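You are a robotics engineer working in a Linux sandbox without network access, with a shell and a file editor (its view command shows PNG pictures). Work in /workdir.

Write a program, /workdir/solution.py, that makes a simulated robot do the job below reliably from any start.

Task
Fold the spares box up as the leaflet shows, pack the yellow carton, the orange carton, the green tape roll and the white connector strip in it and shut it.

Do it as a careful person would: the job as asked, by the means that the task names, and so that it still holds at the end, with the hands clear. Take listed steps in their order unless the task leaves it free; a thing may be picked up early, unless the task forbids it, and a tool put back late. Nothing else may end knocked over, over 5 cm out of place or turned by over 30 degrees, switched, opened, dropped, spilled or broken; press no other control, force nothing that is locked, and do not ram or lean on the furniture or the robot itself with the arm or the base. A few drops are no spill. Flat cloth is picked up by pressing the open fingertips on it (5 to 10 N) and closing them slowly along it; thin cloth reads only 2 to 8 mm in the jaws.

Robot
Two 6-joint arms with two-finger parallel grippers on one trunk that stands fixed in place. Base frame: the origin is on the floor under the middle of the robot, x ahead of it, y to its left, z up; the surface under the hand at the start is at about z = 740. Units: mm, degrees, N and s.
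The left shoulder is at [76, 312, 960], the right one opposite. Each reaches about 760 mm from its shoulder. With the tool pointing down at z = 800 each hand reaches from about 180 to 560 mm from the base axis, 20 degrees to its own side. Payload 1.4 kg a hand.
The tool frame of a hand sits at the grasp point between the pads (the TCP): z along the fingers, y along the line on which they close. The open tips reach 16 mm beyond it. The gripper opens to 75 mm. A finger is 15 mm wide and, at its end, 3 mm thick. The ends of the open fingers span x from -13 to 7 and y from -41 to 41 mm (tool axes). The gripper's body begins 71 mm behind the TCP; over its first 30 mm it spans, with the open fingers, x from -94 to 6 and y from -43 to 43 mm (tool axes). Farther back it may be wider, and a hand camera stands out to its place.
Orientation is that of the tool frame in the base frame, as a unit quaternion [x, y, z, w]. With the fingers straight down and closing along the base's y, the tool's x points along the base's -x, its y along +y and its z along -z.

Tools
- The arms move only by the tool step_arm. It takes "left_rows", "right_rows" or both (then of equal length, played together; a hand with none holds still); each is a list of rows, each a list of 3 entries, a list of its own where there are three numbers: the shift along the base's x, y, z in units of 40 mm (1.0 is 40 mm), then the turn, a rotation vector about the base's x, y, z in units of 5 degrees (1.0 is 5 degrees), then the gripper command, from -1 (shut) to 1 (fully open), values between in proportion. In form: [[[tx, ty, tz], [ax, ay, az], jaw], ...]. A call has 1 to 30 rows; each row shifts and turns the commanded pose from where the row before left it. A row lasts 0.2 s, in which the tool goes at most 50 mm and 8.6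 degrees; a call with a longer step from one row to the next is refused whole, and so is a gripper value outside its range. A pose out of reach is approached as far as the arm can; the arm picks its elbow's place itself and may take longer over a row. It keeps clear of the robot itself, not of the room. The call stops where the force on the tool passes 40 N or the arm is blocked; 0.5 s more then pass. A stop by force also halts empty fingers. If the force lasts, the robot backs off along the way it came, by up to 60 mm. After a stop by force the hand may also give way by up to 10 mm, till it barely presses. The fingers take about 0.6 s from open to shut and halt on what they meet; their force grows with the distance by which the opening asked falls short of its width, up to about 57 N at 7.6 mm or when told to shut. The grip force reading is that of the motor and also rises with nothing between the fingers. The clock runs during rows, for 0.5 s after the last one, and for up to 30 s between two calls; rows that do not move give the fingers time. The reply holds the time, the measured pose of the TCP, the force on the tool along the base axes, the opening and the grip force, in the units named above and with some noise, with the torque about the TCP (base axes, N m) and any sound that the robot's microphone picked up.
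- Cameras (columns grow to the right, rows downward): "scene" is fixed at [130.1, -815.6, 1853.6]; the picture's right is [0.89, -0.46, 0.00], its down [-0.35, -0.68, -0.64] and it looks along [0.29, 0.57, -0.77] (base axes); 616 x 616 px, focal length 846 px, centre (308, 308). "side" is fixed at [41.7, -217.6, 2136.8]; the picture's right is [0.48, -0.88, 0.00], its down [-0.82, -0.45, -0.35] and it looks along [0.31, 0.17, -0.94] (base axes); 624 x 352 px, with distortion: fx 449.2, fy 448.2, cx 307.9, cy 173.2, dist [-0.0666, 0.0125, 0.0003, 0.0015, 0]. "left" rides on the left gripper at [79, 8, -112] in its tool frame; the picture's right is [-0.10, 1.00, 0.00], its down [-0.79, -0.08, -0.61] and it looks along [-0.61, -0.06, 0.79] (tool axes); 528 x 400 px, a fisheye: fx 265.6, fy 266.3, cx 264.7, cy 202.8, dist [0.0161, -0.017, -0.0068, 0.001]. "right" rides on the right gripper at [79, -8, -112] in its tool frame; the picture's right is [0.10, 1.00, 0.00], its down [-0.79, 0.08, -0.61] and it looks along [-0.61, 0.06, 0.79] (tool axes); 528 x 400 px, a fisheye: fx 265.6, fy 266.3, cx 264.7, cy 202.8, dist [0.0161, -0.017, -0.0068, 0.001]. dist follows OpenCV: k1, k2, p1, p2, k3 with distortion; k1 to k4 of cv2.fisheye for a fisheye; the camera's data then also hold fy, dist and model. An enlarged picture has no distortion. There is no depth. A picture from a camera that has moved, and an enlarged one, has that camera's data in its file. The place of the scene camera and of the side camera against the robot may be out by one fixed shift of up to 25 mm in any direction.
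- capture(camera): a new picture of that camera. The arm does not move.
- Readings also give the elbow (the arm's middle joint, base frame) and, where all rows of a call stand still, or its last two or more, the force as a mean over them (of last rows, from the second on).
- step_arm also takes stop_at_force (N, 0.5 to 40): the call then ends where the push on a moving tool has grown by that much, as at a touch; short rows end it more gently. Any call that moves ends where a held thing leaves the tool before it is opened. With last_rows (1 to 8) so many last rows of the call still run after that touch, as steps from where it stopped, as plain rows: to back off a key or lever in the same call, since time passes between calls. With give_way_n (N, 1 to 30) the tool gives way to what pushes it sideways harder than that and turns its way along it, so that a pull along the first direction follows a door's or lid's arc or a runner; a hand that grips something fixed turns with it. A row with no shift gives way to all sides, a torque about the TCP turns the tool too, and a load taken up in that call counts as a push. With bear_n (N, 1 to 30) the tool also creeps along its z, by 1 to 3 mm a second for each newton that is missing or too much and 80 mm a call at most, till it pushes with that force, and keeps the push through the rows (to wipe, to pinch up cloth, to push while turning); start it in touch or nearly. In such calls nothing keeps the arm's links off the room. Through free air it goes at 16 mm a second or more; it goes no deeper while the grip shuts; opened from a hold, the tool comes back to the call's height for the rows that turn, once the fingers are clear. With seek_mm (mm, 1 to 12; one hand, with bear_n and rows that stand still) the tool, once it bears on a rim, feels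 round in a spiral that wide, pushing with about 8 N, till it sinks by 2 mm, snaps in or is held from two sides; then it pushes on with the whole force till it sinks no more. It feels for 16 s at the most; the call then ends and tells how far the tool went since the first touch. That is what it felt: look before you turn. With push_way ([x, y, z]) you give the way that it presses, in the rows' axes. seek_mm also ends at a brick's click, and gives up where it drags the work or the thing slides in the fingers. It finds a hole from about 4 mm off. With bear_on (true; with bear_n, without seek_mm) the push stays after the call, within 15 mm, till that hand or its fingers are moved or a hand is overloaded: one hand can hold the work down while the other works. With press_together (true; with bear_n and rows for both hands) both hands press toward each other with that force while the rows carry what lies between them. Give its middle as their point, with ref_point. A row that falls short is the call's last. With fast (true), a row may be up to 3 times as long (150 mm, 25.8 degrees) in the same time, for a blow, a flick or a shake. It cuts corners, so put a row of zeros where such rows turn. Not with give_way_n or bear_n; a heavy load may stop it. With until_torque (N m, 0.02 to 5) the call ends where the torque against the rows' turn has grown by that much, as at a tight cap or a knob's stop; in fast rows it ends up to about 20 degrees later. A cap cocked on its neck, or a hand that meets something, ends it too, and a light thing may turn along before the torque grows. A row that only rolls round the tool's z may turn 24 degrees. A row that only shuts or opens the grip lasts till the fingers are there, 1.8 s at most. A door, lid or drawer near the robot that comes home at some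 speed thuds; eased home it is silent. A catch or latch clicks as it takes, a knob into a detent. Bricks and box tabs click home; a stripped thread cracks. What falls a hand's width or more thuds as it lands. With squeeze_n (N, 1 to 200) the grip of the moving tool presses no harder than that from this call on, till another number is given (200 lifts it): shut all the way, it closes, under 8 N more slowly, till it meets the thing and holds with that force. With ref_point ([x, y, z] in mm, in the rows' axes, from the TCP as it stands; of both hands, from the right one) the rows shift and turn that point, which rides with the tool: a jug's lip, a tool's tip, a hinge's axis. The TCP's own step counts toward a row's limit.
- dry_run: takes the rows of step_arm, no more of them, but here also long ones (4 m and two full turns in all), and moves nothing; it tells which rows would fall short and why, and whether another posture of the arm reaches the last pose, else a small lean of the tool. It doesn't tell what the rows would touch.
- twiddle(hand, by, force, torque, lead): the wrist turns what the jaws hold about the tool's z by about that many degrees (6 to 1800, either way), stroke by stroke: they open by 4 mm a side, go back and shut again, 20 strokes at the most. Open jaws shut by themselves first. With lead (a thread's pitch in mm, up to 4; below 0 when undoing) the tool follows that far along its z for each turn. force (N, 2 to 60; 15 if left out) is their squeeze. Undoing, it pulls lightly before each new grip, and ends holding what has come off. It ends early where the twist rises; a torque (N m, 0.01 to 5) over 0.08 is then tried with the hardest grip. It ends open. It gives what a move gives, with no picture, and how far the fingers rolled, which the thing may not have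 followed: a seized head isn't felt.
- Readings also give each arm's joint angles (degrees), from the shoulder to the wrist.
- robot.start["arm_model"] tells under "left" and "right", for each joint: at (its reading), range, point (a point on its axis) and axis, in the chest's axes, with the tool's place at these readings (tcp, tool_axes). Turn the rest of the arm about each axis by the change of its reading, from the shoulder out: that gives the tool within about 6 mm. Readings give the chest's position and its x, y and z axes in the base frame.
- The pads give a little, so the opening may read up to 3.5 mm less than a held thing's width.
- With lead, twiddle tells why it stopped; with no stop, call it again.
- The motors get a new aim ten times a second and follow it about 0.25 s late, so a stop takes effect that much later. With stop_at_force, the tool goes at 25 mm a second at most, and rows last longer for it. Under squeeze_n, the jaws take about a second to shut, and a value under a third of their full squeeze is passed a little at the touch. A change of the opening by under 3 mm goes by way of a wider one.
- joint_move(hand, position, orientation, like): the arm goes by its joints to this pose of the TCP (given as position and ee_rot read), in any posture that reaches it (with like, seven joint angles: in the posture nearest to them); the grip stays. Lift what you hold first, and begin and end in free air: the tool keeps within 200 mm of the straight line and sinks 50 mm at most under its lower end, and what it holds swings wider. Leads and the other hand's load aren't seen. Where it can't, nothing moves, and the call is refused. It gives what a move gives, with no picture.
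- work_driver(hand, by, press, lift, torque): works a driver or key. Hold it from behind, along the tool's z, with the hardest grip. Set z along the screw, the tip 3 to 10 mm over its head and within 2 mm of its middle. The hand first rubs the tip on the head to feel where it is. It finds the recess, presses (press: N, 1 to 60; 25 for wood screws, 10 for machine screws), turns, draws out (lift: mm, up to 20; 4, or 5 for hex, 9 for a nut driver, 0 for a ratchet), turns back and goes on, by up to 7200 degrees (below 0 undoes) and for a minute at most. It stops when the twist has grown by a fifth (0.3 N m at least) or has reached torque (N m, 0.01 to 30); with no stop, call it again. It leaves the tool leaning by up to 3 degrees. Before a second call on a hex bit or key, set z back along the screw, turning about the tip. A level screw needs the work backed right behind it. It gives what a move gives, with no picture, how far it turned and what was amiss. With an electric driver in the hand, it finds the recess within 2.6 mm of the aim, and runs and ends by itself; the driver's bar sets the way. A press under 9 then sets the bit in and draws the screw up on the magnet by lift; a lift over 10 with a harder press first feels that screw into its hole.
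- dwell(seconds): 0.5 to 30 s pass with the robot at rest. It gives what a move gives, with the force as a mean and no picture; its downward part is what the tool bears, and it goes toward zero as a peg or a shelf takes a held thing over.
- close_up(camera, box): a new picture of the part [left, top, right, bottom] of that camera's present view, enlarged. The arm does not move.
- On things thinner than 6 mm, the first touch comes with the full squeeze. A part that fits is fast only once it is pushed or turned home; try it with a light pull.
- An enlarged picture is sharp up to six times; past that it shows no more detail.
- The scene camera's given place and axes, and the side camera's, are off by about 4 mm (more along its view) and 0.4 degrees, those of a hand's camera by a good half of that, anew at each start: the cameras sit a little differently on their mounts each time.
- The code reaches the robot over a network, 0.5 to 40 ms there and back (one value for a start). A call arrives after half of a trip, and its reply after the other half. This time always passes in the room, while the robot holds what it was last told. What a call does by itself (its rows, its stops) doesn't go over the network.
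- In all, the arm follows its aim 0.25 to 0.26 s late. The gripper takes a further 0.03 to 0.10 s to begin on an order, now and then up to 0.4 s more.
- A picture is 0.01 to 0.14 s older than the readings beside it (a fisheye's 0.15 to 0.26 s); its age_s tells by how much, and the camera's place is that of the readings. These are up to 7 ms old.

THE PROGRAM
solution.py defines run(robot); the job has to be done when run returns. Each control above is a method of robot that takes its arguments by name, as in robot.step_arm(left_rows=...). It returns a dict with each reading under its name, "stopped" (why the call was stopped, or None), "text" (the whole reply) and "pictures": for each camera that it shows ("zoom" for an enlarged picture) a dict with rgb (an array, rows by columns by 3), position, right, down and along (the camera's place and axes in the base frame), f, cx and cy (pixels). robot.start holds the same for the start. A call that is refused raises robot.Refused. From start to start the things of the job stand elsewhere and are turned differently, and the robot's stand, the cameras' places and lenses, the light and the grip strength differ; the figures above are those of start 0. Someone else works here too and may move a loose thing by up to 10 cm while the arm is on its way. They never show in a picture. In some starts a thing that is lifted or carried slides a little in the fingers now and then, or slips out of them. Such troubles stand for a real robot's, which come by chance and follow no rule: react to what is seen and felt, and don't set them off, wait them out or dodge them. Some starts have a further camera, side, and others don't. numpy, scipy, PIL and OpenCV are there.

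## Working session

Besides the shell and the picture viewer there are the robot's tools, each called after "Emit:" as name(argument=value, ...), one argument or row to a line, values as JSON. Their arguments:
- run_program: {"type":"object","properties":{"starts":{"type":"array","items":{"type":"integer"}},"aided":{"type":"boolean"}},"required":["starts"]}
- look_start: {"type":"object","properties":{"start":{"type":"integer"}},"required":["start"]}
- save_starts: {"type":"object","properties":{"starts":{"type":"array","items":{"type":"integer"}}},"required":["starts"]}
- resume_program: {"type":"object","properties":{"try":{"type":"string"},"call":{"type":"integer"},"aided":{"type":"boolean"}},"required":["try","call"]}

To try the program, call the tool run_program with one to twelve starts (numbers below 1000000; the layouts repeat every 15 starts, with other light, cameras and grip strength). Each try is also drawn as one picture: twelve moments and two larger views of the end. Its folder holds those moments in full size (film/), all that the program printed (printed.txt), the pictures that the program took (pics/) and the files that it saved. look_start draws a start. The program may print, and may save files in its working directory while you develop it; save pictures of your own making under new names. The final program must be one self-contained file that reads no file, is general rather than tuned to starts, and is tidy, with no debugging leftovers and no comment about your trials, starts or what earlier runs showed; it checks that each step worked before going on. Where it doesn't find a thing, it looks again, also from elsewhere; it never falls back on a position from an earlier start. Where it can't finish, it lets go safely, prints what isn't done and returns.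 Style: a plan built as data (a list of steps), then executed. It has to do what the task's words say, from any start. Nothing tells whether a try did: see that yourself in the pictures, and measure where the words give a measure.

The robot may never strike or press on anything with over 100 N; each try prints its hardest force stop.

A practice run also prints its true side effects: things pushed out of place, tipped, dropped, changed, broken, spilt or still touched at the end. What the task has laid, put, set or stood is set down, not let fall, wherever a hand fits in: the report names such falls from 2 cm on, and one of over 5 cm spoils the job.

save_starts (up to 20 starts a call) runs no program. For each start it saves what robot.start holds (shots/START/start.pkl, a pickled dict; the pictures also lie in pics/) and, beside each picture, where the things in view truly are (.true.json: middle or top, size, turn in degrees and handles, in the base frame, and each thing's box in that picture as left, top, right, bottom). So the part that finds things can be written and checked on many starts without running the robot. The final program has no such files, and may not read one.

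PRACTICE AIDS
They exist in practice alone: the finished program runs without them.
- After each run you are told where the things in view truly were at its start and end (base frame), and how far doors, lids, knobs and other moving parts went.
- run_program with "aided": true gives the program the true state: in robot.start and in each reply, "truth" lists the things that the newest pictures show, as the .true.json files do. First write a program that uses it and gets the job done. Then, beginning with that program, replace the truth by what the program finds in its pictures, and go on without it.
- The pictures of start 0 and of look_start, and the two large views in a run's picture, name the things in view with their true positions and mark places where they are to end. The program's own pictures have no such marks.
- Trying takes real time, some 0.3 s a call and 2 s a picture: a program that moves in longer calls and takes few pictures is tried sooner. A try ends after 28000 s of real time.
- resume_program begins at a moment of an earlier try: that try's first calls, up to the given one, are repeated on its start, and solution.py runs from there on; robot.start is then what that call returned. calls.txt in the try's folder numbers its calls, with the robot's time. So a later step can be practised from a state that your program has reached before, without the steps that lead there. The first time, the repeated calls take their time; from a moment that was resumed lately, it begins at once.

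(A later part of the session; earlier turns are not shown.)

```bash
cd /workdir/src && cat 10_base.py 30_blank.py 50_motion.py
```

```text
"""Fold the spares box, pack the four spares in it and shut it.

Lengths are in mm, angles in degrees, forces in N, all in the robot's base frame
unless a docstring says otherwise.
"""
import contextlib
import copy
import functools
import itertools
import math
import re
from collections import Counter, namedtuple

import cv2
import numpy as np
from scipy import ndimage, optimize
from scipy.spatial.distance import cdist


class Failed(Exception):
    """A step cannot be carried out from the present state."""


# ---------------------------------------------------------------- geometry

TABLE = 740.0
UP = np.array([0.0, 0.0, 1.0])
DOWN = np.diag([-1.0, 1.0, -1.0])
RAD = math.pi / 180


def sin(angle):
    return math.sin(angle * RAD)


def cos(angle):
    return math.cos(angle * RAD)


def atan(y, x):
    return math.atan2(y, x) / RAD


def wrap(angle):
    return (angle + 180) % 360 - 180


def rx(angle):
    c, s = cos(angle), sin(angle)
    return np.array([[1, 0, 0], [0, c, -s], [0, s, c]])


def ry(angle):
    c, s = cos(angle), sin(angle)
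    return np.array([[c, 0, s], [0, 1, 0], [-s, 0, c]])


def rz(angle):
    c, s = cos(angle), sin(angle)
    return np.array([[c, -s, 0], [s, c, 0], [0, 0, 1]])


def turn(vector):
    """Rotation matrix of a rotation vector."""
    return cv2.Rodrigues(np.asarray(vector, float) * RAD)[0]


def rotvec(matrix):
    """Rotation vector of a rotation matrix."""
    return cv2.Rodrigues(matrix)[0].ravel() / RAD


def length(vector):
    return float(np.linalg.norm(vector))


def at_place(points, place):
    """Points turned about the upright and shifted by a place: (x, y, angle)."""
    return points @ rz(place[2]).T + (place[0], place[1], 0)


# ---------------------------------------------------------------- the blank
# Box frame: the origin lies on the table under the middle of the base, u runs across the
# box, v from the front wall to the lid. A place is (x, y, direction of u).

CARD = 2.8
Panel = namedtuple('Panel', 'parent crease outward outline')


def _mirrored(outline):
    return [(-u, v) for u, v in reversed(outline)]


def _build_panels():
    panels = {}
    for name, parent, crease, outward, half in (
            ('base', None, 0, 1, [(86.5, -81.5), (86.5, 81.5)]),
            ('front wall', 'base', -81.5, -1, [(87.2, -130), (87.2, -81.5)]),
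            ('wall top', 'front wall', -130, -1, [(83.7, -137), (83.7, -130)]),
            ('inner wall', 'wall top', -137, -1,
             [(29.8, -182.3), (32.5, -185.3), (62, -185.3), (64.8, -182.3), (80.3, -182.3),
              (83.5, -137)]),
            ('back wall', 'base', 81.5, 1, [(86.5, 81.5), (86.5, 129.7)]),
            ('lid', 'back wall', 129.7, 1, [(82.7, 129.7), (82.7, 283)]),
            ('lid flap', 'lid', 283, 1, [(77, 283), (66, 322)])):
        panels[name] = Panel(parent, (0, crease), (0, outward), np.array(half + _mirrored(half)))
    for side, s in (('right ', 1), ('left ', -1)):
        for name, parent, (u, v), (du, dv), outline in (
                ('side', 'base', (86.5, 0), (1, 0),
                 [(86.5, -78.5), (134.5, -78.5), (134.5, 78.5), (86.5, 78.5)]),
                ('front ear', side + 'side', (111, -78.3), (0, -1),
                 [(89.3, -78.3), (89.3, -138), (122.3, -138), (132.2, -118.5), (132.2, -78.3)]),
                ('back ear', side + 'side', (111, 78.3), (0, 1),
                 [(89.7, 78.3), (132.6, 78.3), (132.6, 114.5), (122.5, 133.5), (89.7, 133.5)]),
                ('lid wing', 'lid', (81.5, 215), (1, 0),
                 [(81.5, 136), (90, 138), (96.5, 142.5), (102.5, 149), (111, 161), (122, 180),
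                  (122, 262), (81.5, 276)])):
            panels[side + name] = Panel(parent, (s * u, v), (s * du, dv),
                                        np.array(outline if s > 0 else _mirrored(outline)))
    return panels


def _half_planes(outline):
    """Rows (a, b, c) with a u + b v + c <= 0 inside the outline's hull."""
    hull = cv2.convexHull(outline.astype('f4'))[:, 0].astype(float)
    step = np.roll(hull, -1, 0) - hull
    normal = step[:, ::-1] * (1, -1) / np.linalg.norm(step, axis=1)[:, None]
    return np.c_[normal, -(normal * hull).sum(1)]


def _edge_points(spacing=5):
    """Points round the panels: panel number, u, v, direction, and the crease's number if on one."""
    slot = [(29.3, -77.5), (29.3, -73), (65.5, -73), (65.5, -77.5)]
    outlines = [panel.outline.astype('f4') for panel in PANELS.values()]
    rows = []
    for number, outline in [*enumerate(outlines), (0, np.array(slot)), (0, np.array(_mirrored(slot)))]:
        for start, end in zip(outline, np.roll(outline, -1, 0)):
            way, count = (end - start) / length(end - start), int(length(end - start) / spacing)
            for i in range(count):
                point = start + (end - start) * (i + 0.5) / count
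                beside = (point[0] + way[1] / 2, point[1] - way[0] / 2)
                crease = max((max(number, k) for k, other in enumerate(outlines)
                              if k != number and cv2.pointPolygonTest(other, beside, False) >= 0), default=0)
                if not crease or i % 2 == (number == crease):
                    rows.append([number, *point, *way, crease])
    return np.array(rows)


def _hangs_on(name, ancestor):
    return name is not None and (name == ancestor or _hangs_on(PANELS[name].parent, ancestor))


PANELS = _build_panels()
NUMBER = {name: number for number, name in enumerate(PANELS)}
CARRIED = np.array([[_hangs_on(name, by) for by in PANELS] for name in PANELS])
BOUNDS = [_half_planes(panel.outline) for panel in PANELS.values()]
RIMS = [np.linspace(panel.outline, np.roll(panel.outline, -1, 0), 6, axis=1).reshape(-1, 2)
        for panel in PANELS.values()]
EDGES = _edge_points()
EDGE_PANEL, EDGE_CREASE = EDGES[:, [0, 5]].astype(int).T


def crease_axis(panel):
    return np.array([panel.outward[1], -panel.outward[0], 0.0])


def panel_frames(place, angles, lift=(0, 0, 0)):
    """For each panel the rotation and shift that take its flat (u, v, 0) into the room."""
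    rots = [turn([lift[1], lift[2], 0]) @ rz(place[2])]
    shifts = [np.array([place[0], place[1], TABLE + CARD / 2 + lift[0]])]
    for panel, angle in list(zip(PANELS.values(), angles))[1:]:
        rot, shift = rots[NUMBER[panel.parent]], shifts[NUMBER[panel.parent]]
        fold = turn(crease_axis(panel) * angle)
        crease = np.array([*panel.crease, 0.0])
        rots.append(rot @ fold)
        shifts.append(shift + rot @ (crease - fold @ crease))
    return np.array(rots), np.array(shifts)


def cast_rays(frames, eye, points, owner):
    """For each point whether another panel hides it, and whether one lies behind it."""
    hidden = np.zeros(len(points), bool)
    backed = np.zeros(len(points), bool)
    for number, (rot, shift, bounds) in enumerate(zip(*frames, BOUNDS)):
        start, rays = (eye - shift) @ rot, (points - eye) @ rot
        part = -start[2] / (rays[:, 2] + 1e-9)
        hits = start[:2] + rays[:, :2] * part[:, None]
        met = ((hits @ bounds[:, :2].T + bounds[:, 2]).max(1) < 1) & (owner != number)
        hidden |= met & (part > 0) & (part < 0.995)
        backed |= met & (part >= 0.995)
    return hidden, backed


def panel_clearance(frames, balls):
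    """Least distance of the balls from each panel."""
    local = np.einsum('pbi,pij->pbj', balls[:, :3] - frames[1][:, None], frames[0])
    beside = np.array([(points[:, :2] @ bounds[:, :2].T + bounds[:, 2]).max(1)
                       for points, bounds in zip(local, BOUNDS)])
    return (np.hypot(np.maximum(beside, 0), local[:, :, 2]) - balls[:, 3]).min(1) - CARD / 2


def rim_points(frames):
    return [rim @ rot[:, :2].T + shift for rim, rot, shift in zip(RIMS, *frames)]

# ---------------------------------------------------------------- moving the arms

# A true fingertip pose with the jaws' gap, the force to press with, and the point at which
# that force acts, from the middle of the fingertips in the tool's axes.
Pose = namedtuple('Pose', 'tip rot gap force lever', defaults=(np.zeros(3), np.zeros(3)))
Row = namedtuple('Row', 'entries aim gap number')
AIM_LOW, AIM_HIGH = JOINT_LOW + (0.5, 0.5, 16, 0.5, 0.5, 0.5), JOINT_HIGH - 0.5
LEAST_JAW_STEP = 3.05
FULL = {'squeeze_n': 200}


def between(first, second, part):
    rot = turn(rotvec(second.rot @ first.rot.T) * part) @ first.rot
    return Pose(*(a + (b - a) * part for a, b in zip(first, second)))._replace(rot=rot)


def placed(pose, place):
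    """A pose of the box frame in the base frame."""
    rot = rz(place[2])
    return Pose(rot @ pose.tip + (place[0], place[1], TABLE), rot @ pose.rot, pose.gap,
                rot @ pose.force, pose.lever)


def drawn_back(pose, distance):
    """The pose moved back along the fingers."""
    return pose._replace(tip=pose.tip - distance * pose.rot[:, 2])


def pose_balls(hand, pose):
    return arm_balls(hand, inverse(hand, pose.tip, pose.rot)[0], pose.gap)


def bearing(hand, point):
    """Direction in which a point lies from the arm's first joint."""
    return atan(point[1] - 300 * SIDE[hand], point[0] - 60)


def raised(hand, pose, height):
    """The pose at least so high over the table, leaning out as far as the arm needs."""
    tip = np.array([*pose.tip[:2], max(pose.tip[2], TABLE + height)])
    axis = rz(bearing(hand, tip))[:, 1]
    for lean in sorted(range(-60, 41, 4), key=abs):
        rot = turn(axis * lean) @ pose.rot
        q, margin = inverse(hand, tip, rot)
        if margin > 5 and shelf_clearance(arm_balls(hand, q, pose.gap)) > 8:
            return Pose(tip, rot, pose.gap)
    raise Failed(f'the {hand} hand cannot rise over {tip.round()}')


class Arm:
    """Drives one soft arm along true poses, making up for its errors and its friction."""

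    def __init__(self, cell, hand, reply):
        self.cell, self.hand = cell, hand
        self.way = np.zeros(6)
        self.read(reply)
        self.restart(self.gap)

    def read(self, reply):
        rounded = np.delete(reply[f'{self.hand}_joint angles'], 2)
        rot = forward(self.hand, rounded).rot
        self.motors = inverse(self.hand, reply[f'{self.hand}_position'] + rot @ TIP, rot)[0]
        self.gap = reply[f'{self.hand}_finger_gap']

    def restart(self, gap):
        """After a stop the robot aims at the pose that it has got to."""
        self.aim, self.last_turn = self.motors.copy(), self.motors.copy()
        self.trim, self.asked_gap = np.zeros(6), gap
        self.goal = self.pose()._replace(gap=gap)

    def resume(self):
        """A stop of the other hand ends this hand's push too, so take it up again."""
        goal = self.goal
        self.restart(self.asked_gap)
        if goal.force.any():
            self.move(goal)

    def joints(self):
        chain = forward(self.hand, self.motors)
        return self.motors + self.cell.belief.joint_error(self.hand, chain, self.way)

    def pose(self):
        return Pose(*forward(self.hand, self.joints())[:2], self.gap)

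    def balls(self):
        return arm_balls(self.hand, self.joints(), self.gap)

    def _aim_for(self, pose):
        """Motor aim that brings the hand to the pose, coming from the pose before."""
        q, margin = inverse(self.hand, pose.tip, pose.rot)
        if margin < -1:
            raise Failed(f'{pose.tip.round()} is out of the {self.hand} hand\'s reach')
        chain, error = forward(self.hand, q), self.cell.belief.joint_error
        step = q - error(self.hand, chain, 0) - self.last_turn
        step[abs(step) < 0.12] = 0
        self.trim *= np.exp(-abs(step) / 3) * (step * self.way >= 0)
        self.way = np.where(step != 0, np.sign(step), self.way)
        self.last_turn += step
        load = joint_torques(chain, pose.tip + pose.rot @ pose.lever, pose.force)
        return (q - error(self.hand, chain, self.way) + self.way * JOINT_FRICTION + self.trim
                + load / JOINT_STIFFNESS)

    def _rows(self, aims):
        """Rows that lead through (motor aim, gap) pairs, each with where it leaves the arm."""
        before, asked = self.aim, self.asked_gap
        for number, (aim, gap) in enumerate(aims + aims[-1:]):
            aim = np.clip(aim, AIM_LOW, AIM_HIGH)
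            if abs(gap - asked) > LEAST_JAW_STEP or gap in (0, JAW_OPEN):
                asked = gap
            start, end = forward(self.hand, before), forward(self.hand, aim)
            count = 1 + int(max(length(end.tip - start.tip) / 44,
                                length(rotvec(end.rot @ start.rot.T)) / 8))
            for q in np.linspace(before, aim, count + 1)[1:]:
                end = forward(self.hand, q)
                shift = end.tip - start.tip - (end.rot - start.rot) @ TIP
                entries = [(shift / 40).tolist(), (rotvec(end.rot @ start.rot.T) / 5).tolist(),
                           float(np.clip(2 * asked / JAW_OPEN - 1, -1, 1))]
                yield Row(entries, q, asked, min(number, len(aims) - 1))
                start = end
            before = aim

    def _play(self, aims, options):
        """Send (motor aim, gap) pairs to the robot. Gives how many were done before any stop."""
        rows = list(self._rows(aims))
        while rows:
            sent = [row.entries for row in rows[:30]]
            reply = self.cell.call('step_arm', **{f'{self.hand}_rows': sent}, **options)
            cut = (re.search(r'row (\d+)', reply['stopped'] or '')
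                   or re.search(r'as the arm can: row (\d+)', reply['text']))
            count = min(int(cut[1]), len(sent)) if cut else len(sent)
            _, self.aim, self.asked_gap, done = rows[count - 1]
            if reply['stopped']:
                self.restart(self.asked_gap)
                self.cell.arms[OTHER[self.hand]].resume()
                return done
            rows = rows[count:]
        return len(aims)

    def _steps(self, poses, speed, spin):
        """The way from the present goal through the poses, one pose for each row."""
        steps = []
        for start, pose in zip((self.goal, *poses), poses):
            seconds = max(length(pose.tip - start.tip) / speed,
                          length(rotvec(pose.rot @ start.rot.T)) / spin,
                          length(pose.force - start.force) / 25)
            count = max(1, math.ceil(seconds / 0.2 - 1e-6))
            steps += [between(start, pose, i / count) for i in range(1, count)] + [pose]
        return steps

    def move(self, *poses, speed=120, spin=30, jolts=0, **options):
        """Go through the poses on straight lines, going on after so many stops at most.

        The robot takes a wrist that bends far within one call for a blocked arm, so the load
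        is raised over several calls. Gives False if the robot stopped short of the last pose.
        """
        while poses and jolts >= 0:
            poses = self._steps(poses, speed, spin)
            bends = [np.cross(pose.force, pose.rot[:, 2]) for pose in (self.goal, *poses)]
            count = next((i for i in range(1, len(poses)) if length(bends[i + 1] - bends[0]) > 5),
                         len(poses))
            aims = [(self._aim_for(pose), pose.gap) for pose in poses[:count]]
            self.goal = poses[count - 1]
            done = self._play(aims, options)
            jolts -= done < count
            poses = poses[done:]
        return not poses

    def work(self, *poses, **options):
        """Move in touch with something, where a short jolt may stop the robot."""
        if not self.move(*poses, jolts=5, **options):
            raise Failed(f'the {self.hand} hand met too much force')

    def shortfall(self):
        """The force that would bring the point that presses onto its goal."""
        chain = forward(self.hand, self.joints())
        point, goal = (p.tip + p.rot @ self.goal.lever for p in (chain, self.goal))
        levers = np.cross(chain.axes, point - chain.points)
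        return np.linalg.solve(levers.T / JOINT_STIFFNESS @ levers * RAD / 1000, goal - point)

    def drive(self, *poses, most, **options):
        """Go through the poses one by one, adding the force that it takes to keep to them."""
        added = self.goal.force - poses[0].force
        for pose in poses:
            self.work(pose._replace(force=pose.force + added), **options)
            added = added + 0.7 * self.shortfall()
            added *= min(1, most / (length(added) + 1e-9))

    def settle(self, tolerance=1.2):
        """Creep onto the goal in free air."""
        for _ in range(3):
            if length(self.pose().tip - self.goal.tip) < tolerance:
                return
            miss = inverse(self.hand, self.goal.tip, self.goal.rot)[0] - self.joints()
            miss[abs(miss) < (0.08, 0.08, 0.1, 0.15, 0.2, 0.5)] = 0
            aim, way = self.aim, self.way
            self._aim_for(self.goal)
            self.way = np.where(miss != 0, np.sign(miss), way)
            self.trim = np.zeros(6)
            plain = self._aim_for(self.goal)
            self.trim = np.where(self.way == way, aim + miss - plain, -0.15 * self.way * JOINT_FRICTION)
            self._play([(plain + self.trim, self.goal.gap)] * 2, {})

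    def route(self, pose, height):
        """Poses that lead over everything on the table to the given one."""
        ends = [raised(self.hand, end, height) for end in (self.goal, pose)]
        root = np.array([60, 300 * SIDE[self.hand], TABLE + height + 150])
        need = min(5, *(self.cell.room_for(self.hand, end) - 3 for end in ends))
        for detour in ([], [end._replace(tip=0.7 * end.tip + 0.3 * root) for end in ends], [self.rest_pose()]):
            with contextlib.suppress(Failed):
                stops = [raised(self.hand, stop, height) for stop in (ends[0], *detour, ends[1])]
                joints = [inverse(self.hand, stop.tip, stop.rot)[0] for stop in stops]
                path = [raised(self.hand, Pose(*forward(self.hand, q)[:2], pose.gap), height)
                        for first, second in zip(joints, joints[1:])
                        for q in np.linspace(first, second, 2 + int(abs(second - first).max() / 6))[1:]]
                if all(self.cell.room_for(self.hand, step) >= need for step in path):
                    return [ends[0], *path, pose]
        raise Failed(f'no clear way for the {self.hand} hand')

    def travel(self, pose, height=0):
        path = self.route(pose, max(height, self.cell.safe_height()))
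        if not self.move(*path, speed=200, spin=38):
            raise Failed(f'the {self.hand} hand was stopped on its way')
        true_aim = self.motors + self.way * JOINT_FRICTION
        if abs(true_aim - self.aim).max() > 2:
            self.aim = true_aim
            self.move(pose)

    def rest_pose(self):
        return Pose(np.array([300.0, 340 * SIDE[self.hand], 950]), DOWN, self.goal.gap)

    def park(self):
        if length(self.goal.tip - self.rest_pose().tip) > 5:
            self.travel(self.rest_pose())

    def withdraw(self):
        """End any push, open the jaws a little and back away."""
        loose = self.pose()._replace(gap=min(self.gap + 20, JAW_OPEN))
        with contextlib.suppress(Failed):
            self.move(loose, loose, drawn_back(loose, 50), speed=60, jolts=3, **FULL)
        self.park()
```

```bash
cd /workdir/src && cat 60_cell.py 80_steps.py
```

```text
# ---------------------------------------------------------------- the workplace

# A leg is a run of poses in the box frame, the options to move with, a pause after it, whether
# it is for the helping hand, the folds with which that hand then looks for the box, and how near
# to the last pose the hand has to get.
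Leg = namedtuple('Leg', 'poses options pause helping sees within', defaults=({}, 0, False, {}, math.inf))
# A way is one manner of doing something; each hand's first pose in it lies in free air. It names
# the panels that may be touched, the angles that it should leave the folded panels at, those of
# the panels that move along, and whether the other hand has to hold the blank down.
Way = namedtuple('Way', 'merit legs touches folds moves held', defaults=({}, {}, False))
Choice = namedtuple('Choice', 'hand way hold')
SETTLE = -1
HOLD_FORCE = 14


def manner(hand, way):
    """What ways have in common that go about the same fold in much the same posture."""
    return hand, *way.folds, len(way.legs), *np.rint(1.5 * way.legs[0].poses[0].rot[:2, 0])


class Cell:
    """The robot with all that it knows of the table."""

    def __init__(self, robot):
        self.robot = robot
        self.belief = Belief()
        self.arms = {hand: Arm(self, hand, robot.start) for hand in SIDE}
        self.table = None
        self.loose = {}  # places of the spares on the table
        self.packed = {}  # places of the spares in the box, in its frame
        self.handled = set()  # the spares that a hand has had
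        self.holder = None
        self.letdowns = Counter()  # how often each manner fell short
        self.in_work = ()  # panels that were handled and have not been seen since
        self.earlier = None  # the belief from before that, in case the handling came to nothing

    def call(self, name, **arguments):
        reply = getattr(self.robot, name)(**arguments)
        if 'left_position' in reply:
            for arm in self.arms.values():
                arm.read(reply)
        return reply

    # ------------------------------------------------------------ looking

    def picture(self, hand):
        picture = self.call('capture', camera=hand)['pictures'][hand]
        return View(picture, hand, self.arms[hand].motors, self.arms[hand].way)

    def note_spares(self, views):
        """Take the spares' places from the pictures that show them best."""
        box = self.belief.place
        for name in SPARES:
            quality, place = max((found for view in views for found in find_spare(view, name)),
                                 key=lambda found: found[0], default=(0, box))
            within = (place - box) @ rz(box[2])
            inside = abs(within[:2]).max() < 80
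            if quality > (5 if name in self.spares(box) else 3) and (name in self.handled or not inside):
                self.forget_spare(name)
                (self.packed if inside else self.loose)[name] = within if inside else place

    def forget_spare(self, name):
        self.loose.pop(name, None)
        self.packed.pop(name, None)

    def look(self, hand):
        """Whether the box is found from where the hand is."""
        view = self.picture(hand)
        matched = self.belief.update(view)
        if matched:
            self.note_spares([view])
        return matched

    def overview(self, hand):
        """Pictures of the hand's half of the table, from high above."""
        for x, y, roll in ((390, 440, 75), (400, 300, -70), (340, 200, 0), (380, 90, 70), (340, -10, -20)):
            point = np.array([x, y * SIDE[hand], TABLE])
            pose = Pose(point, rz(bearing(hand, point) + roll * SIDE[hand]) @ DOWN, JAW_OPEN)
            self.arms[hand].travel(raised(hand, pose, 215), 200)
            yield self.picture(hand)
        self.arms[hand].park()

    def survey(self):
        """Find the flat blank and the spares, and map the table."""
        for arm in self.arms.values():
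            arm.travel(arm.rest_pose(), 200)
        views = [view for hand in SIDE for view in self.overview(hand)]
        self.belief = find_blank(views)
        self.note_spares(views)
        self.table = Table(views, rim_points(self.belief.frames())
                           + [spare_rim(*spare) for spare in self.loose.items()])

    def viewpoints(self, hand, name):
        """Poses from which the hand's camera tells the panel's angle, the nearest first."""
        frames, rot = self.belief.frames(), self.arms[hand].goal.rot
        point, normal = rim_points(frames)[NUMBER[name]].mean(0), frames[0][NUMBER[name]][:, 2]
        inward = normal * (1, 1, 0) / max(length(normal[:2]), 0.1)
        offset = np.interp(atan(length(normal[:2]), normal[2]), (35, 75, 99, 100, 125), (-70, 70, 90, -70, 0))
        now = np.clip(wrap(atan(-rot[1, 0], -rot[0, 0]) - bearing(hand, point)), -100, 100)
        rolls = sorted((0, 45, -45, 90, -90), key=lambda roll: abs(abs(roll - now) - 50))
        for roll, above in zip((now, *rolls, 20), (10, 30, 30, 50, 50, 70, 130)):
            rot = rz(bearing(hand, point) + roll) @ DOWN
            shift = inward * (offset - 79 * inward @ rot[:, 0])
            with contextlib.suppress(Failed):
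                pose = raised(hand, Pose(point + shift * (above < 100), rot, JAW_OPEN), self.safe_height() + above)
                if ((pose.tip - point) @ rot[:, 0] > -40 and self.room_for(hand, pose) > 5
                        and self.arms[hand].route(pose, self.safe_height())):
                    yield pose

    def _sighted(self, hand):
        """The belief that agrees best with a clear picture of the panels in work."""
        name = self.in_work[-1] if self.in_work else 'base'
        for pose in self.viewpoints(hand, name):
            self.arms[hand].travel(pose)
            view = self.picture(hand)
            rivals = copy.deepcopy([self.belief, self.earlier])
            best = max((belief for belief in rivals if belief and belief.find_anew(view, self.in_work)),
                       key=lambda belief: belief.agreement(view) + 10 * (belief is rivals[0]), default=None)
            if best and best.shows(view, self.in_work):
                return best
        raise Failed(f'the {name} is not to be seen')

    def inspect(self, hand):
        """Find the box anew with the panels that were handled, and look again after a surprise."""
        for _ in range(2):
            self.belief, self.earlier = self._sighted(hand), self.belief
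            if abs(self.belief.angles - self.earlier.angles).max() < 16:
                break
        self.earlier, self.in_work = None, ()

    def reassess(self):
        """See how the box stands after a mishap, with the nearer hand first."""
        hand = 'left' if self.belief.place[1] > 0 else 'right'
        try:
            self.inspect(hand)
        except Failed:
            self.arms[hand].park()
            self.inspect(OTHER[hand])

    # ------------------------------------------------------------ room to move

    def safe_height(self):
        if 'lid' in self.in_work:
            return 245
        return max(np.vstack(rim_points(self.belief.frames()))[:, 2].max() - TABLE, 35) + 40

    def room_for(self, hand, pose):
        """How far an arm on its way is from the robot itself and from tall things."""
        balls = pose_balls(hand, pose)
        return min(shelf_clearance(balls) + 2, clearance(balls, self.arms[OTHER[hand]].balls()) - 5,
                   self.table.clearance(balls) if self.table else math.inf)

    def spares(self, box):
        """The places of all spares with the box at the given one."""
        return {**self.loose, **{name: box + rz(box[2]) @ place for name, place in self.packed.items()}}

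    def room_round(self, balls, spares):
        return min([self.table.clearance(balls)]
                   + [clearance(balls, spare_balls(*spare)) for spare in spares.items()])

    def _overhang(self, frames):
        """By how much the box hangs too far over the table's edge."""
        rims = rim_points(frames)
        return -min(self.table.margin(rims[NUMBER['base']]) + 10, self.table.margin(rims[NUMBER['lid']]) + 60)

    def _room_at(self, place):
        """Below zero, the box would meet something at that place or hang too far over the edge."""
        frames = panel_frames(place, self.belief.angles)
        points = np.pad(np.vstack(rim_points(frames)), ((0, 0), (0, 1)))
        return min(self.room_round(points, self.loose) - 5, -self._overhang(frames))

    def sweep(self, hand, poses, frames, touches, need):
        """Least margin of the arm in the poses and the balls that it fills; None if too tight."""
        postures, least = [], 30
        for pose in poses:
            q, margin = inverse(hand, pose.tip, pose.rot)
            least = min(least, margin)
            if least < need:
                return None
            postures.append((q, pose.gap))
        balls = np.vstack([arm_balls(hand, *posture) for posture in postures])
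        body = balls[balls[:, 3] > FINGER_BALLS[0, 3]]
        others = [name not in touches for name in PANELS]
        spares = {name: place for name, place in self.loose.items() if name not in touches}
        least = min(least, shelf_clearance(balls), self.room_round(balls, spares),
                    self.table.margin(balls[balls[:, 2] < TABLE + 9]) - 3,
                    (body[:, 2] - body[:, 3]).min() - TABLE,
                    panel_clearance(frames, body)[others].min() + 4,
                    (panel_clearance(frames, balls[balls[:, 2] > TABLE + 18])[others].min() - 3) * 2 + need)
        return (least, balls) if least >= need else None

    def _holds(self, hand, place):
        """Poses in which shut fingers pin down a panel that lies flat."""
        rots, _ = self.belief.frames()
        spots = {'lid': ((0, 190), (0, 245), (55, 160), (-55, 160), (55, 260), (-55, 260)), 'base': ((0, 0),),
                 'front wall': ((0, -110),), 'inner wall': ((0, -160),)}
        for (lean, aside), name, roll in itertools.product(
                ((15, 0), (30, 0), (15, 25), (30, 25), (42, 0), (42, 20), (55, 0)), spots,
                (0, 85, -85)):
            for spot in spots[name] if rots[NUMBER[name]][2, 2] > cos(5) else ():
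                tip = at_place(np.array([*spot, TABLE + CARD + 2]), place)
                yield Pose(tip, rz(bearing(hand, tip)) @ ry(-lean) @ rx(-aside * SIDE[hand])
                           @ rz(roll) @ DOWN, 0)

    def _rehearse(self, hand, way, place, frames, need):
        """Least margin of the way and the balls that its main hand fills; None if too tight."""
        sweeps, now = [], {}
        for helping, user in enumerate((hand, OTHER[hand])):
            legs = [leg for leg in way.legs if leg.helping == helping]
            if legs:
                now[user] = legs[0].poses[0]
                ends = [now[user]] + [leg.poses[-1] for leg in legs]
                sweeps.append(self.sweep(user, (placed(pose, place) for pose in ends), frames,
                                         way.touches, need))
                if not sweeps[-1] or not self.can_leave(user, placed(now[user], place)):
                    return None
        for leg in way.legs if len(now) > 1 else ():
            now[OTHER[hand] if leg.helping else hand] = leg.poses[-1]
            if clearance(*(pose_balls(user, placed(now[user], place)) for user in SIDE)) < need:
                return None
        if any(inverse(OTHER[hand] if leg.helping else hand, *placed(pose, place)[:2])[1] < need - 2
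               for leg in way.legs for pose in leg.poses[:-1]):
            return None
        return min(sweep[0] for sweep in sweeps), sweeps[0][1]

    def can_leave(self, hand, pose):
        with contextlib.suppress(Failed):
            return self.table.clearance(pose_balls(hand, raised(hand, pose, self.safe_height() + 10))) > 0
        return False

    def _best(self, ways, place, need):
        """The best choice of hand, way and hold with the box at that place, or None."""
        frames, found = panel_frames(place, self.belief.angles), []

        @functools.cache
        def holds(hand):
            sweeps = ((pose, self.sweep(hand, [pose], frames, (), need + 4)) for pose in self._holds(hand, place))
            return [(pose, sweep[1]) for pose, sweep in sweeps if sweep]

        for hand, way in itertools.product(SIDE, ways):
            sweep = self._rehearse(hand, way, place, frames, need)
            if sweep:
                cost = 20 * (hand == self.holder) + 12 * self.letdowns[manner(hand, way)]
                found.append((way.merit + sweep[0] - cost, hand, way, sweep[1]))
        for _, hand, way, balls in sorted(found, key=lambda entry: -entry[0]):
            other = self.arms[OTHER[hand]]
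            if not way.held:
                return Choice(hand, way, None)
            if self.holder == other.hand and clearance(balls, other.balls()) > 25:
                return Choice(hand, way, other.goal)
            for hold, filled in holds(other.hand):
                if clearance(balls, filled) > 30 + need:
                    return Choice(hand, way, hold)
        return None

    # ------------------------------------------------------------ acting on the box

    def hold(self, hand, pose):
        arm = self.arms[hand]
        arm.travel(pose._replace(tip=pose.tip + 12 * UP))
        arm.work(pose, pose._replace(force=-HOLD_FORCE * UP), speed=15)
        self.holder = hand

    def let_go(self):
        if self.holder:
            arm, self.holder = self.arms[self.holder], None
            light = arm.goal._replace(force=np.zeros(3))
            arm.work(light, light._replace(tip=light.tip + 25 * UP), speed=40)
            arm.park()

    def park(self):
        """Take both hands away, the holding one last."""
        for hand in sorted(SIDE, key=lambda hand: hand == self.holder):
            if hand == self.holder:
                self.let_go()
            self.arms[hand].park()

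    def approach(self, choice):
        """Bring the hands into place. False if the box turns out to be elsewhere."""
        arm, other = self.arms[choice.hand], self.arms[OTHER[choice.hand]]
        place = self.belief.place
        if choice.hold is not other.goal:
            if self.holder or choice.hold:
                self.arms[OTHER[self.holder or other.hand]].park()
            self.let_go()
            if choice.hold:
                self.hold(other.hand, choice.hold)
            else:
                other.park()
        self.belief.expect_place(place, 5)
        firsts = {other if leg.helping else arm: leg.poses[0] for leg in reversed(choice.way.legs)}
        if other in firsts:
            arm.park()
        for user, pose in firsts.items():
            user.travel(placed(pose, place))
            if not self.look(user.hand):
                self.inspect(user.hand)
                return False
        return length((self.belief.place - place) * (1, 1, 3)) < 20

    def follow(self, hand, legs, place):
        for leg in legs:
            arm = self.arms[OTHER[hand] if leg.helping else hand]
            move = arm.drive if 'most' in leg.options else arm.move if 'jolts' in leg.options else arm.work
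            move(*(placed(pose, place) for pose in leg.poses), **leg.options)
            if length(arm.pose().tip - arm.goal.tip) > leg.within:
                raise Failed('the card does not give way')
            if leg.pause == SETTLE:
                arm.settle()
            elif leg.pause:
                self.call('dwell', seconds=leg.pause)
            if leg.sees:
                self.belief.expect_place(place, 8)
                for name, angle in leg.sees.items():
                    self.belief.expect_angle(name, angle, 5)
                if not self.look(arm.hand):
                    raise Failed('the box does not stand as it should')
                place = self.belief.place

    def _carry_out(self, choice, goal=None):
        """Go the chosen way and see what came of it. False if the box was not where it was thought."""
        if not self.approach(choice):
            return False
        hand, way, _ = choice
        self.in_work, self.earlier = tuple(way.folds), copy.deepcopy(self.belief)
        try:
            self.follow(hand, way.legs, self.belief.place)
        finally:
            for name, angle in {**way.moves, **way.folds}.items():
                spread = np.clip(abs(angle - self.earlier.angle(name)), 4, 10)
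                self.belief.expect_angle(name, angle, spread)
                self.earlier.expect_angle(name, self.earlier.angle(name), spread)
            if goal is not None:
                self.belief.expect_place(goal, 8)
        if not self.holder:
            self.arms[OTHER[hand]].park()
        self.letdowns[manner(hand, way)] += 1
        expected = {name: self.belief.bend(name) for name in way.folds}
        self.inspect(hand)
        self.letdowns[manner(hand, way)] -= all(self.belief.bend(name) > expected[name] - 12 for name in expected)
        return True

    def perform(self, ways):
        """Do one of the ways, first moving the box if none is open."""
        for _ in range(6):
            choice = self._best(ways, self.belief.place, 5)
            if (choice is None or self._overhang(self.belief.frames()) > 12) and self._make_room(ways):
                continue
            if choice is None:
                raise Failed('there is no place for the box from which the step can be done')
            if self._carry_out(choice):
                return
        raise Failed('the box does not come within reach')

    def _make_room(self, ways):
        """Slide the box to the nearest place at which one of the ways is open. False if there is none."""
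        start = self.belief.place
        if not slide_ways(self.belief, start):
            return False
        tightest = min(0, self._room_at(start) - 3)
        steps = np.array(list(itertools.product(range(-160, 101, 20), range(-240, 241, 30), range(-48, 49, 8))))
        for step in sorted(steps, key=lambda step: length(step * (1, 1, 2.5))):
            goal = start + step
            if (self._room_at(goal) >= 0 and self._best(ways, goal, 10)
                    and all(self._room_at(place) >= tightest for place in np.linspace(start, goal, 8))):
                choice = self._best(slide_ways(self.belief, goal), start, 4)
                if choice:
                    self._carry_out(choice, goal)
                    return True
        return False



# ---------------------------------------------------------------- the steps

def fold(cell, names, least, ways_for):
    """Work on the panels until each is seen to stay at the least angle or more."""
    for done in itertools.count():
        due = [name for name in names if cell.belief.bend(name) < least]
        if not due:
            return
        if done == 5 * len(names):
            raise Failed(f'the {due[0]} does not stay folded')
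        cell.perform([way for name in due for way in ways_for(cell.belief, name)])


def pack(cell):
    """Set the spares down in the box, first bringing nearer those that no hand can take there."""
    hand, place = 'left', cell.belief.place
    cell.park()
    for _ in range(5 * len(SPARES)):
        if len(cell.spares(place)) < len(SPARES):
            find_again(cell, hand, place)
        if not cell.loose:
            return
        carry = best_carry(cell, True) or best_carry(cell, False)
        if not carry:
            raise Failed(f'no hand can take the {next(iter(cell.loose))}')
        grip, goal, into_box = carry
        hand, place = grip.hand, cell.loose[grip.name]
        if pick_up(cell, grip):
            try:
                set_down(cell, grip, goal, into_box)
            except Failed:
                cell.forget_spare(grip.name)
                if holds(cell.arms[hand], grip):
                    set_down(cell, grip, place, False)
                    raise
            place = cell.belief.place if into_box else goal
    raise Failed('the spares do not stay in the hand')


def recover(cell):
    """Let go of everything and take both hands away."""
    for hand in sorted(SIDE, key=lambda hand: hand == cell.holder):
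        with contextlib.suppress(Failed):
            cell.arms[hand].withdraw()
    cell.holder = None


Step = namedtuple('Step', 'task action arguments', defaults=((),))
PLAN = [
    Step('find the blank and the spares', Cell.survey),
    Step('fold both sides up', fold, (SIDES, 79, functools.partial(raise_ways, fold=150))),
    Step('turn the four ears in', fold, (EARS, 68, ear_ways)),
    Step('lift the edge of the inner wall', fold, (['inner wall'], 17, functools.partial(raise_ways, fold=48))),
    Step('raise the front wall', fold, (['front wall'], 35, front_wall_ways)),
    Step('bend the wall top over', fold, (['inner wall'], 46, wall_top_ways)),
    Step('roll the inner wall in until its tabs hold', fold, (['front wall'], 84, inner_wall_ways)),
    Step('fold the lid wings up', fold, (WINGS, 84, functools.partial(raise_ways, fold=160))),
    Step('fold the lid flap up', fold, (['lid flap'], 52, functools.partial(raise_ways, fold=105))),
    Step('pack the four spares', pack),
    Step('raise the back wall and the lid', fold, (['lid'], 18, back_wall_ways)),
    Step('shut the lid with its wings and its flap inside', fold, (['lid'], 174, lid_ways)),
    Step('take the hands away', Cell.park),
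]


def attempt(cell, step, tries=3):
    """Do a step, starting anew after a mishap. Gives what went wrong if it stays undone."""
    for again in range(tries):
        try:
            if again and cell.table:
                cell.reassess()
            return step.action(cell, *step.arguments)
        except (Failed, cell.robot.Refused) as mishap:
            reason = str(mishap)
            recover(cell)
    return reason


def run(robot):
    cell = Cell(robot)
    for number, step in enumerate(PLAN):
        reason = attempt(cell, step)
        if reason:
            print(f'Stopped because {reason}. Not done:', '; '.join(left.task for left in PLAN[number:]))
            return
    print('The box is folded, packed and shut.')
```

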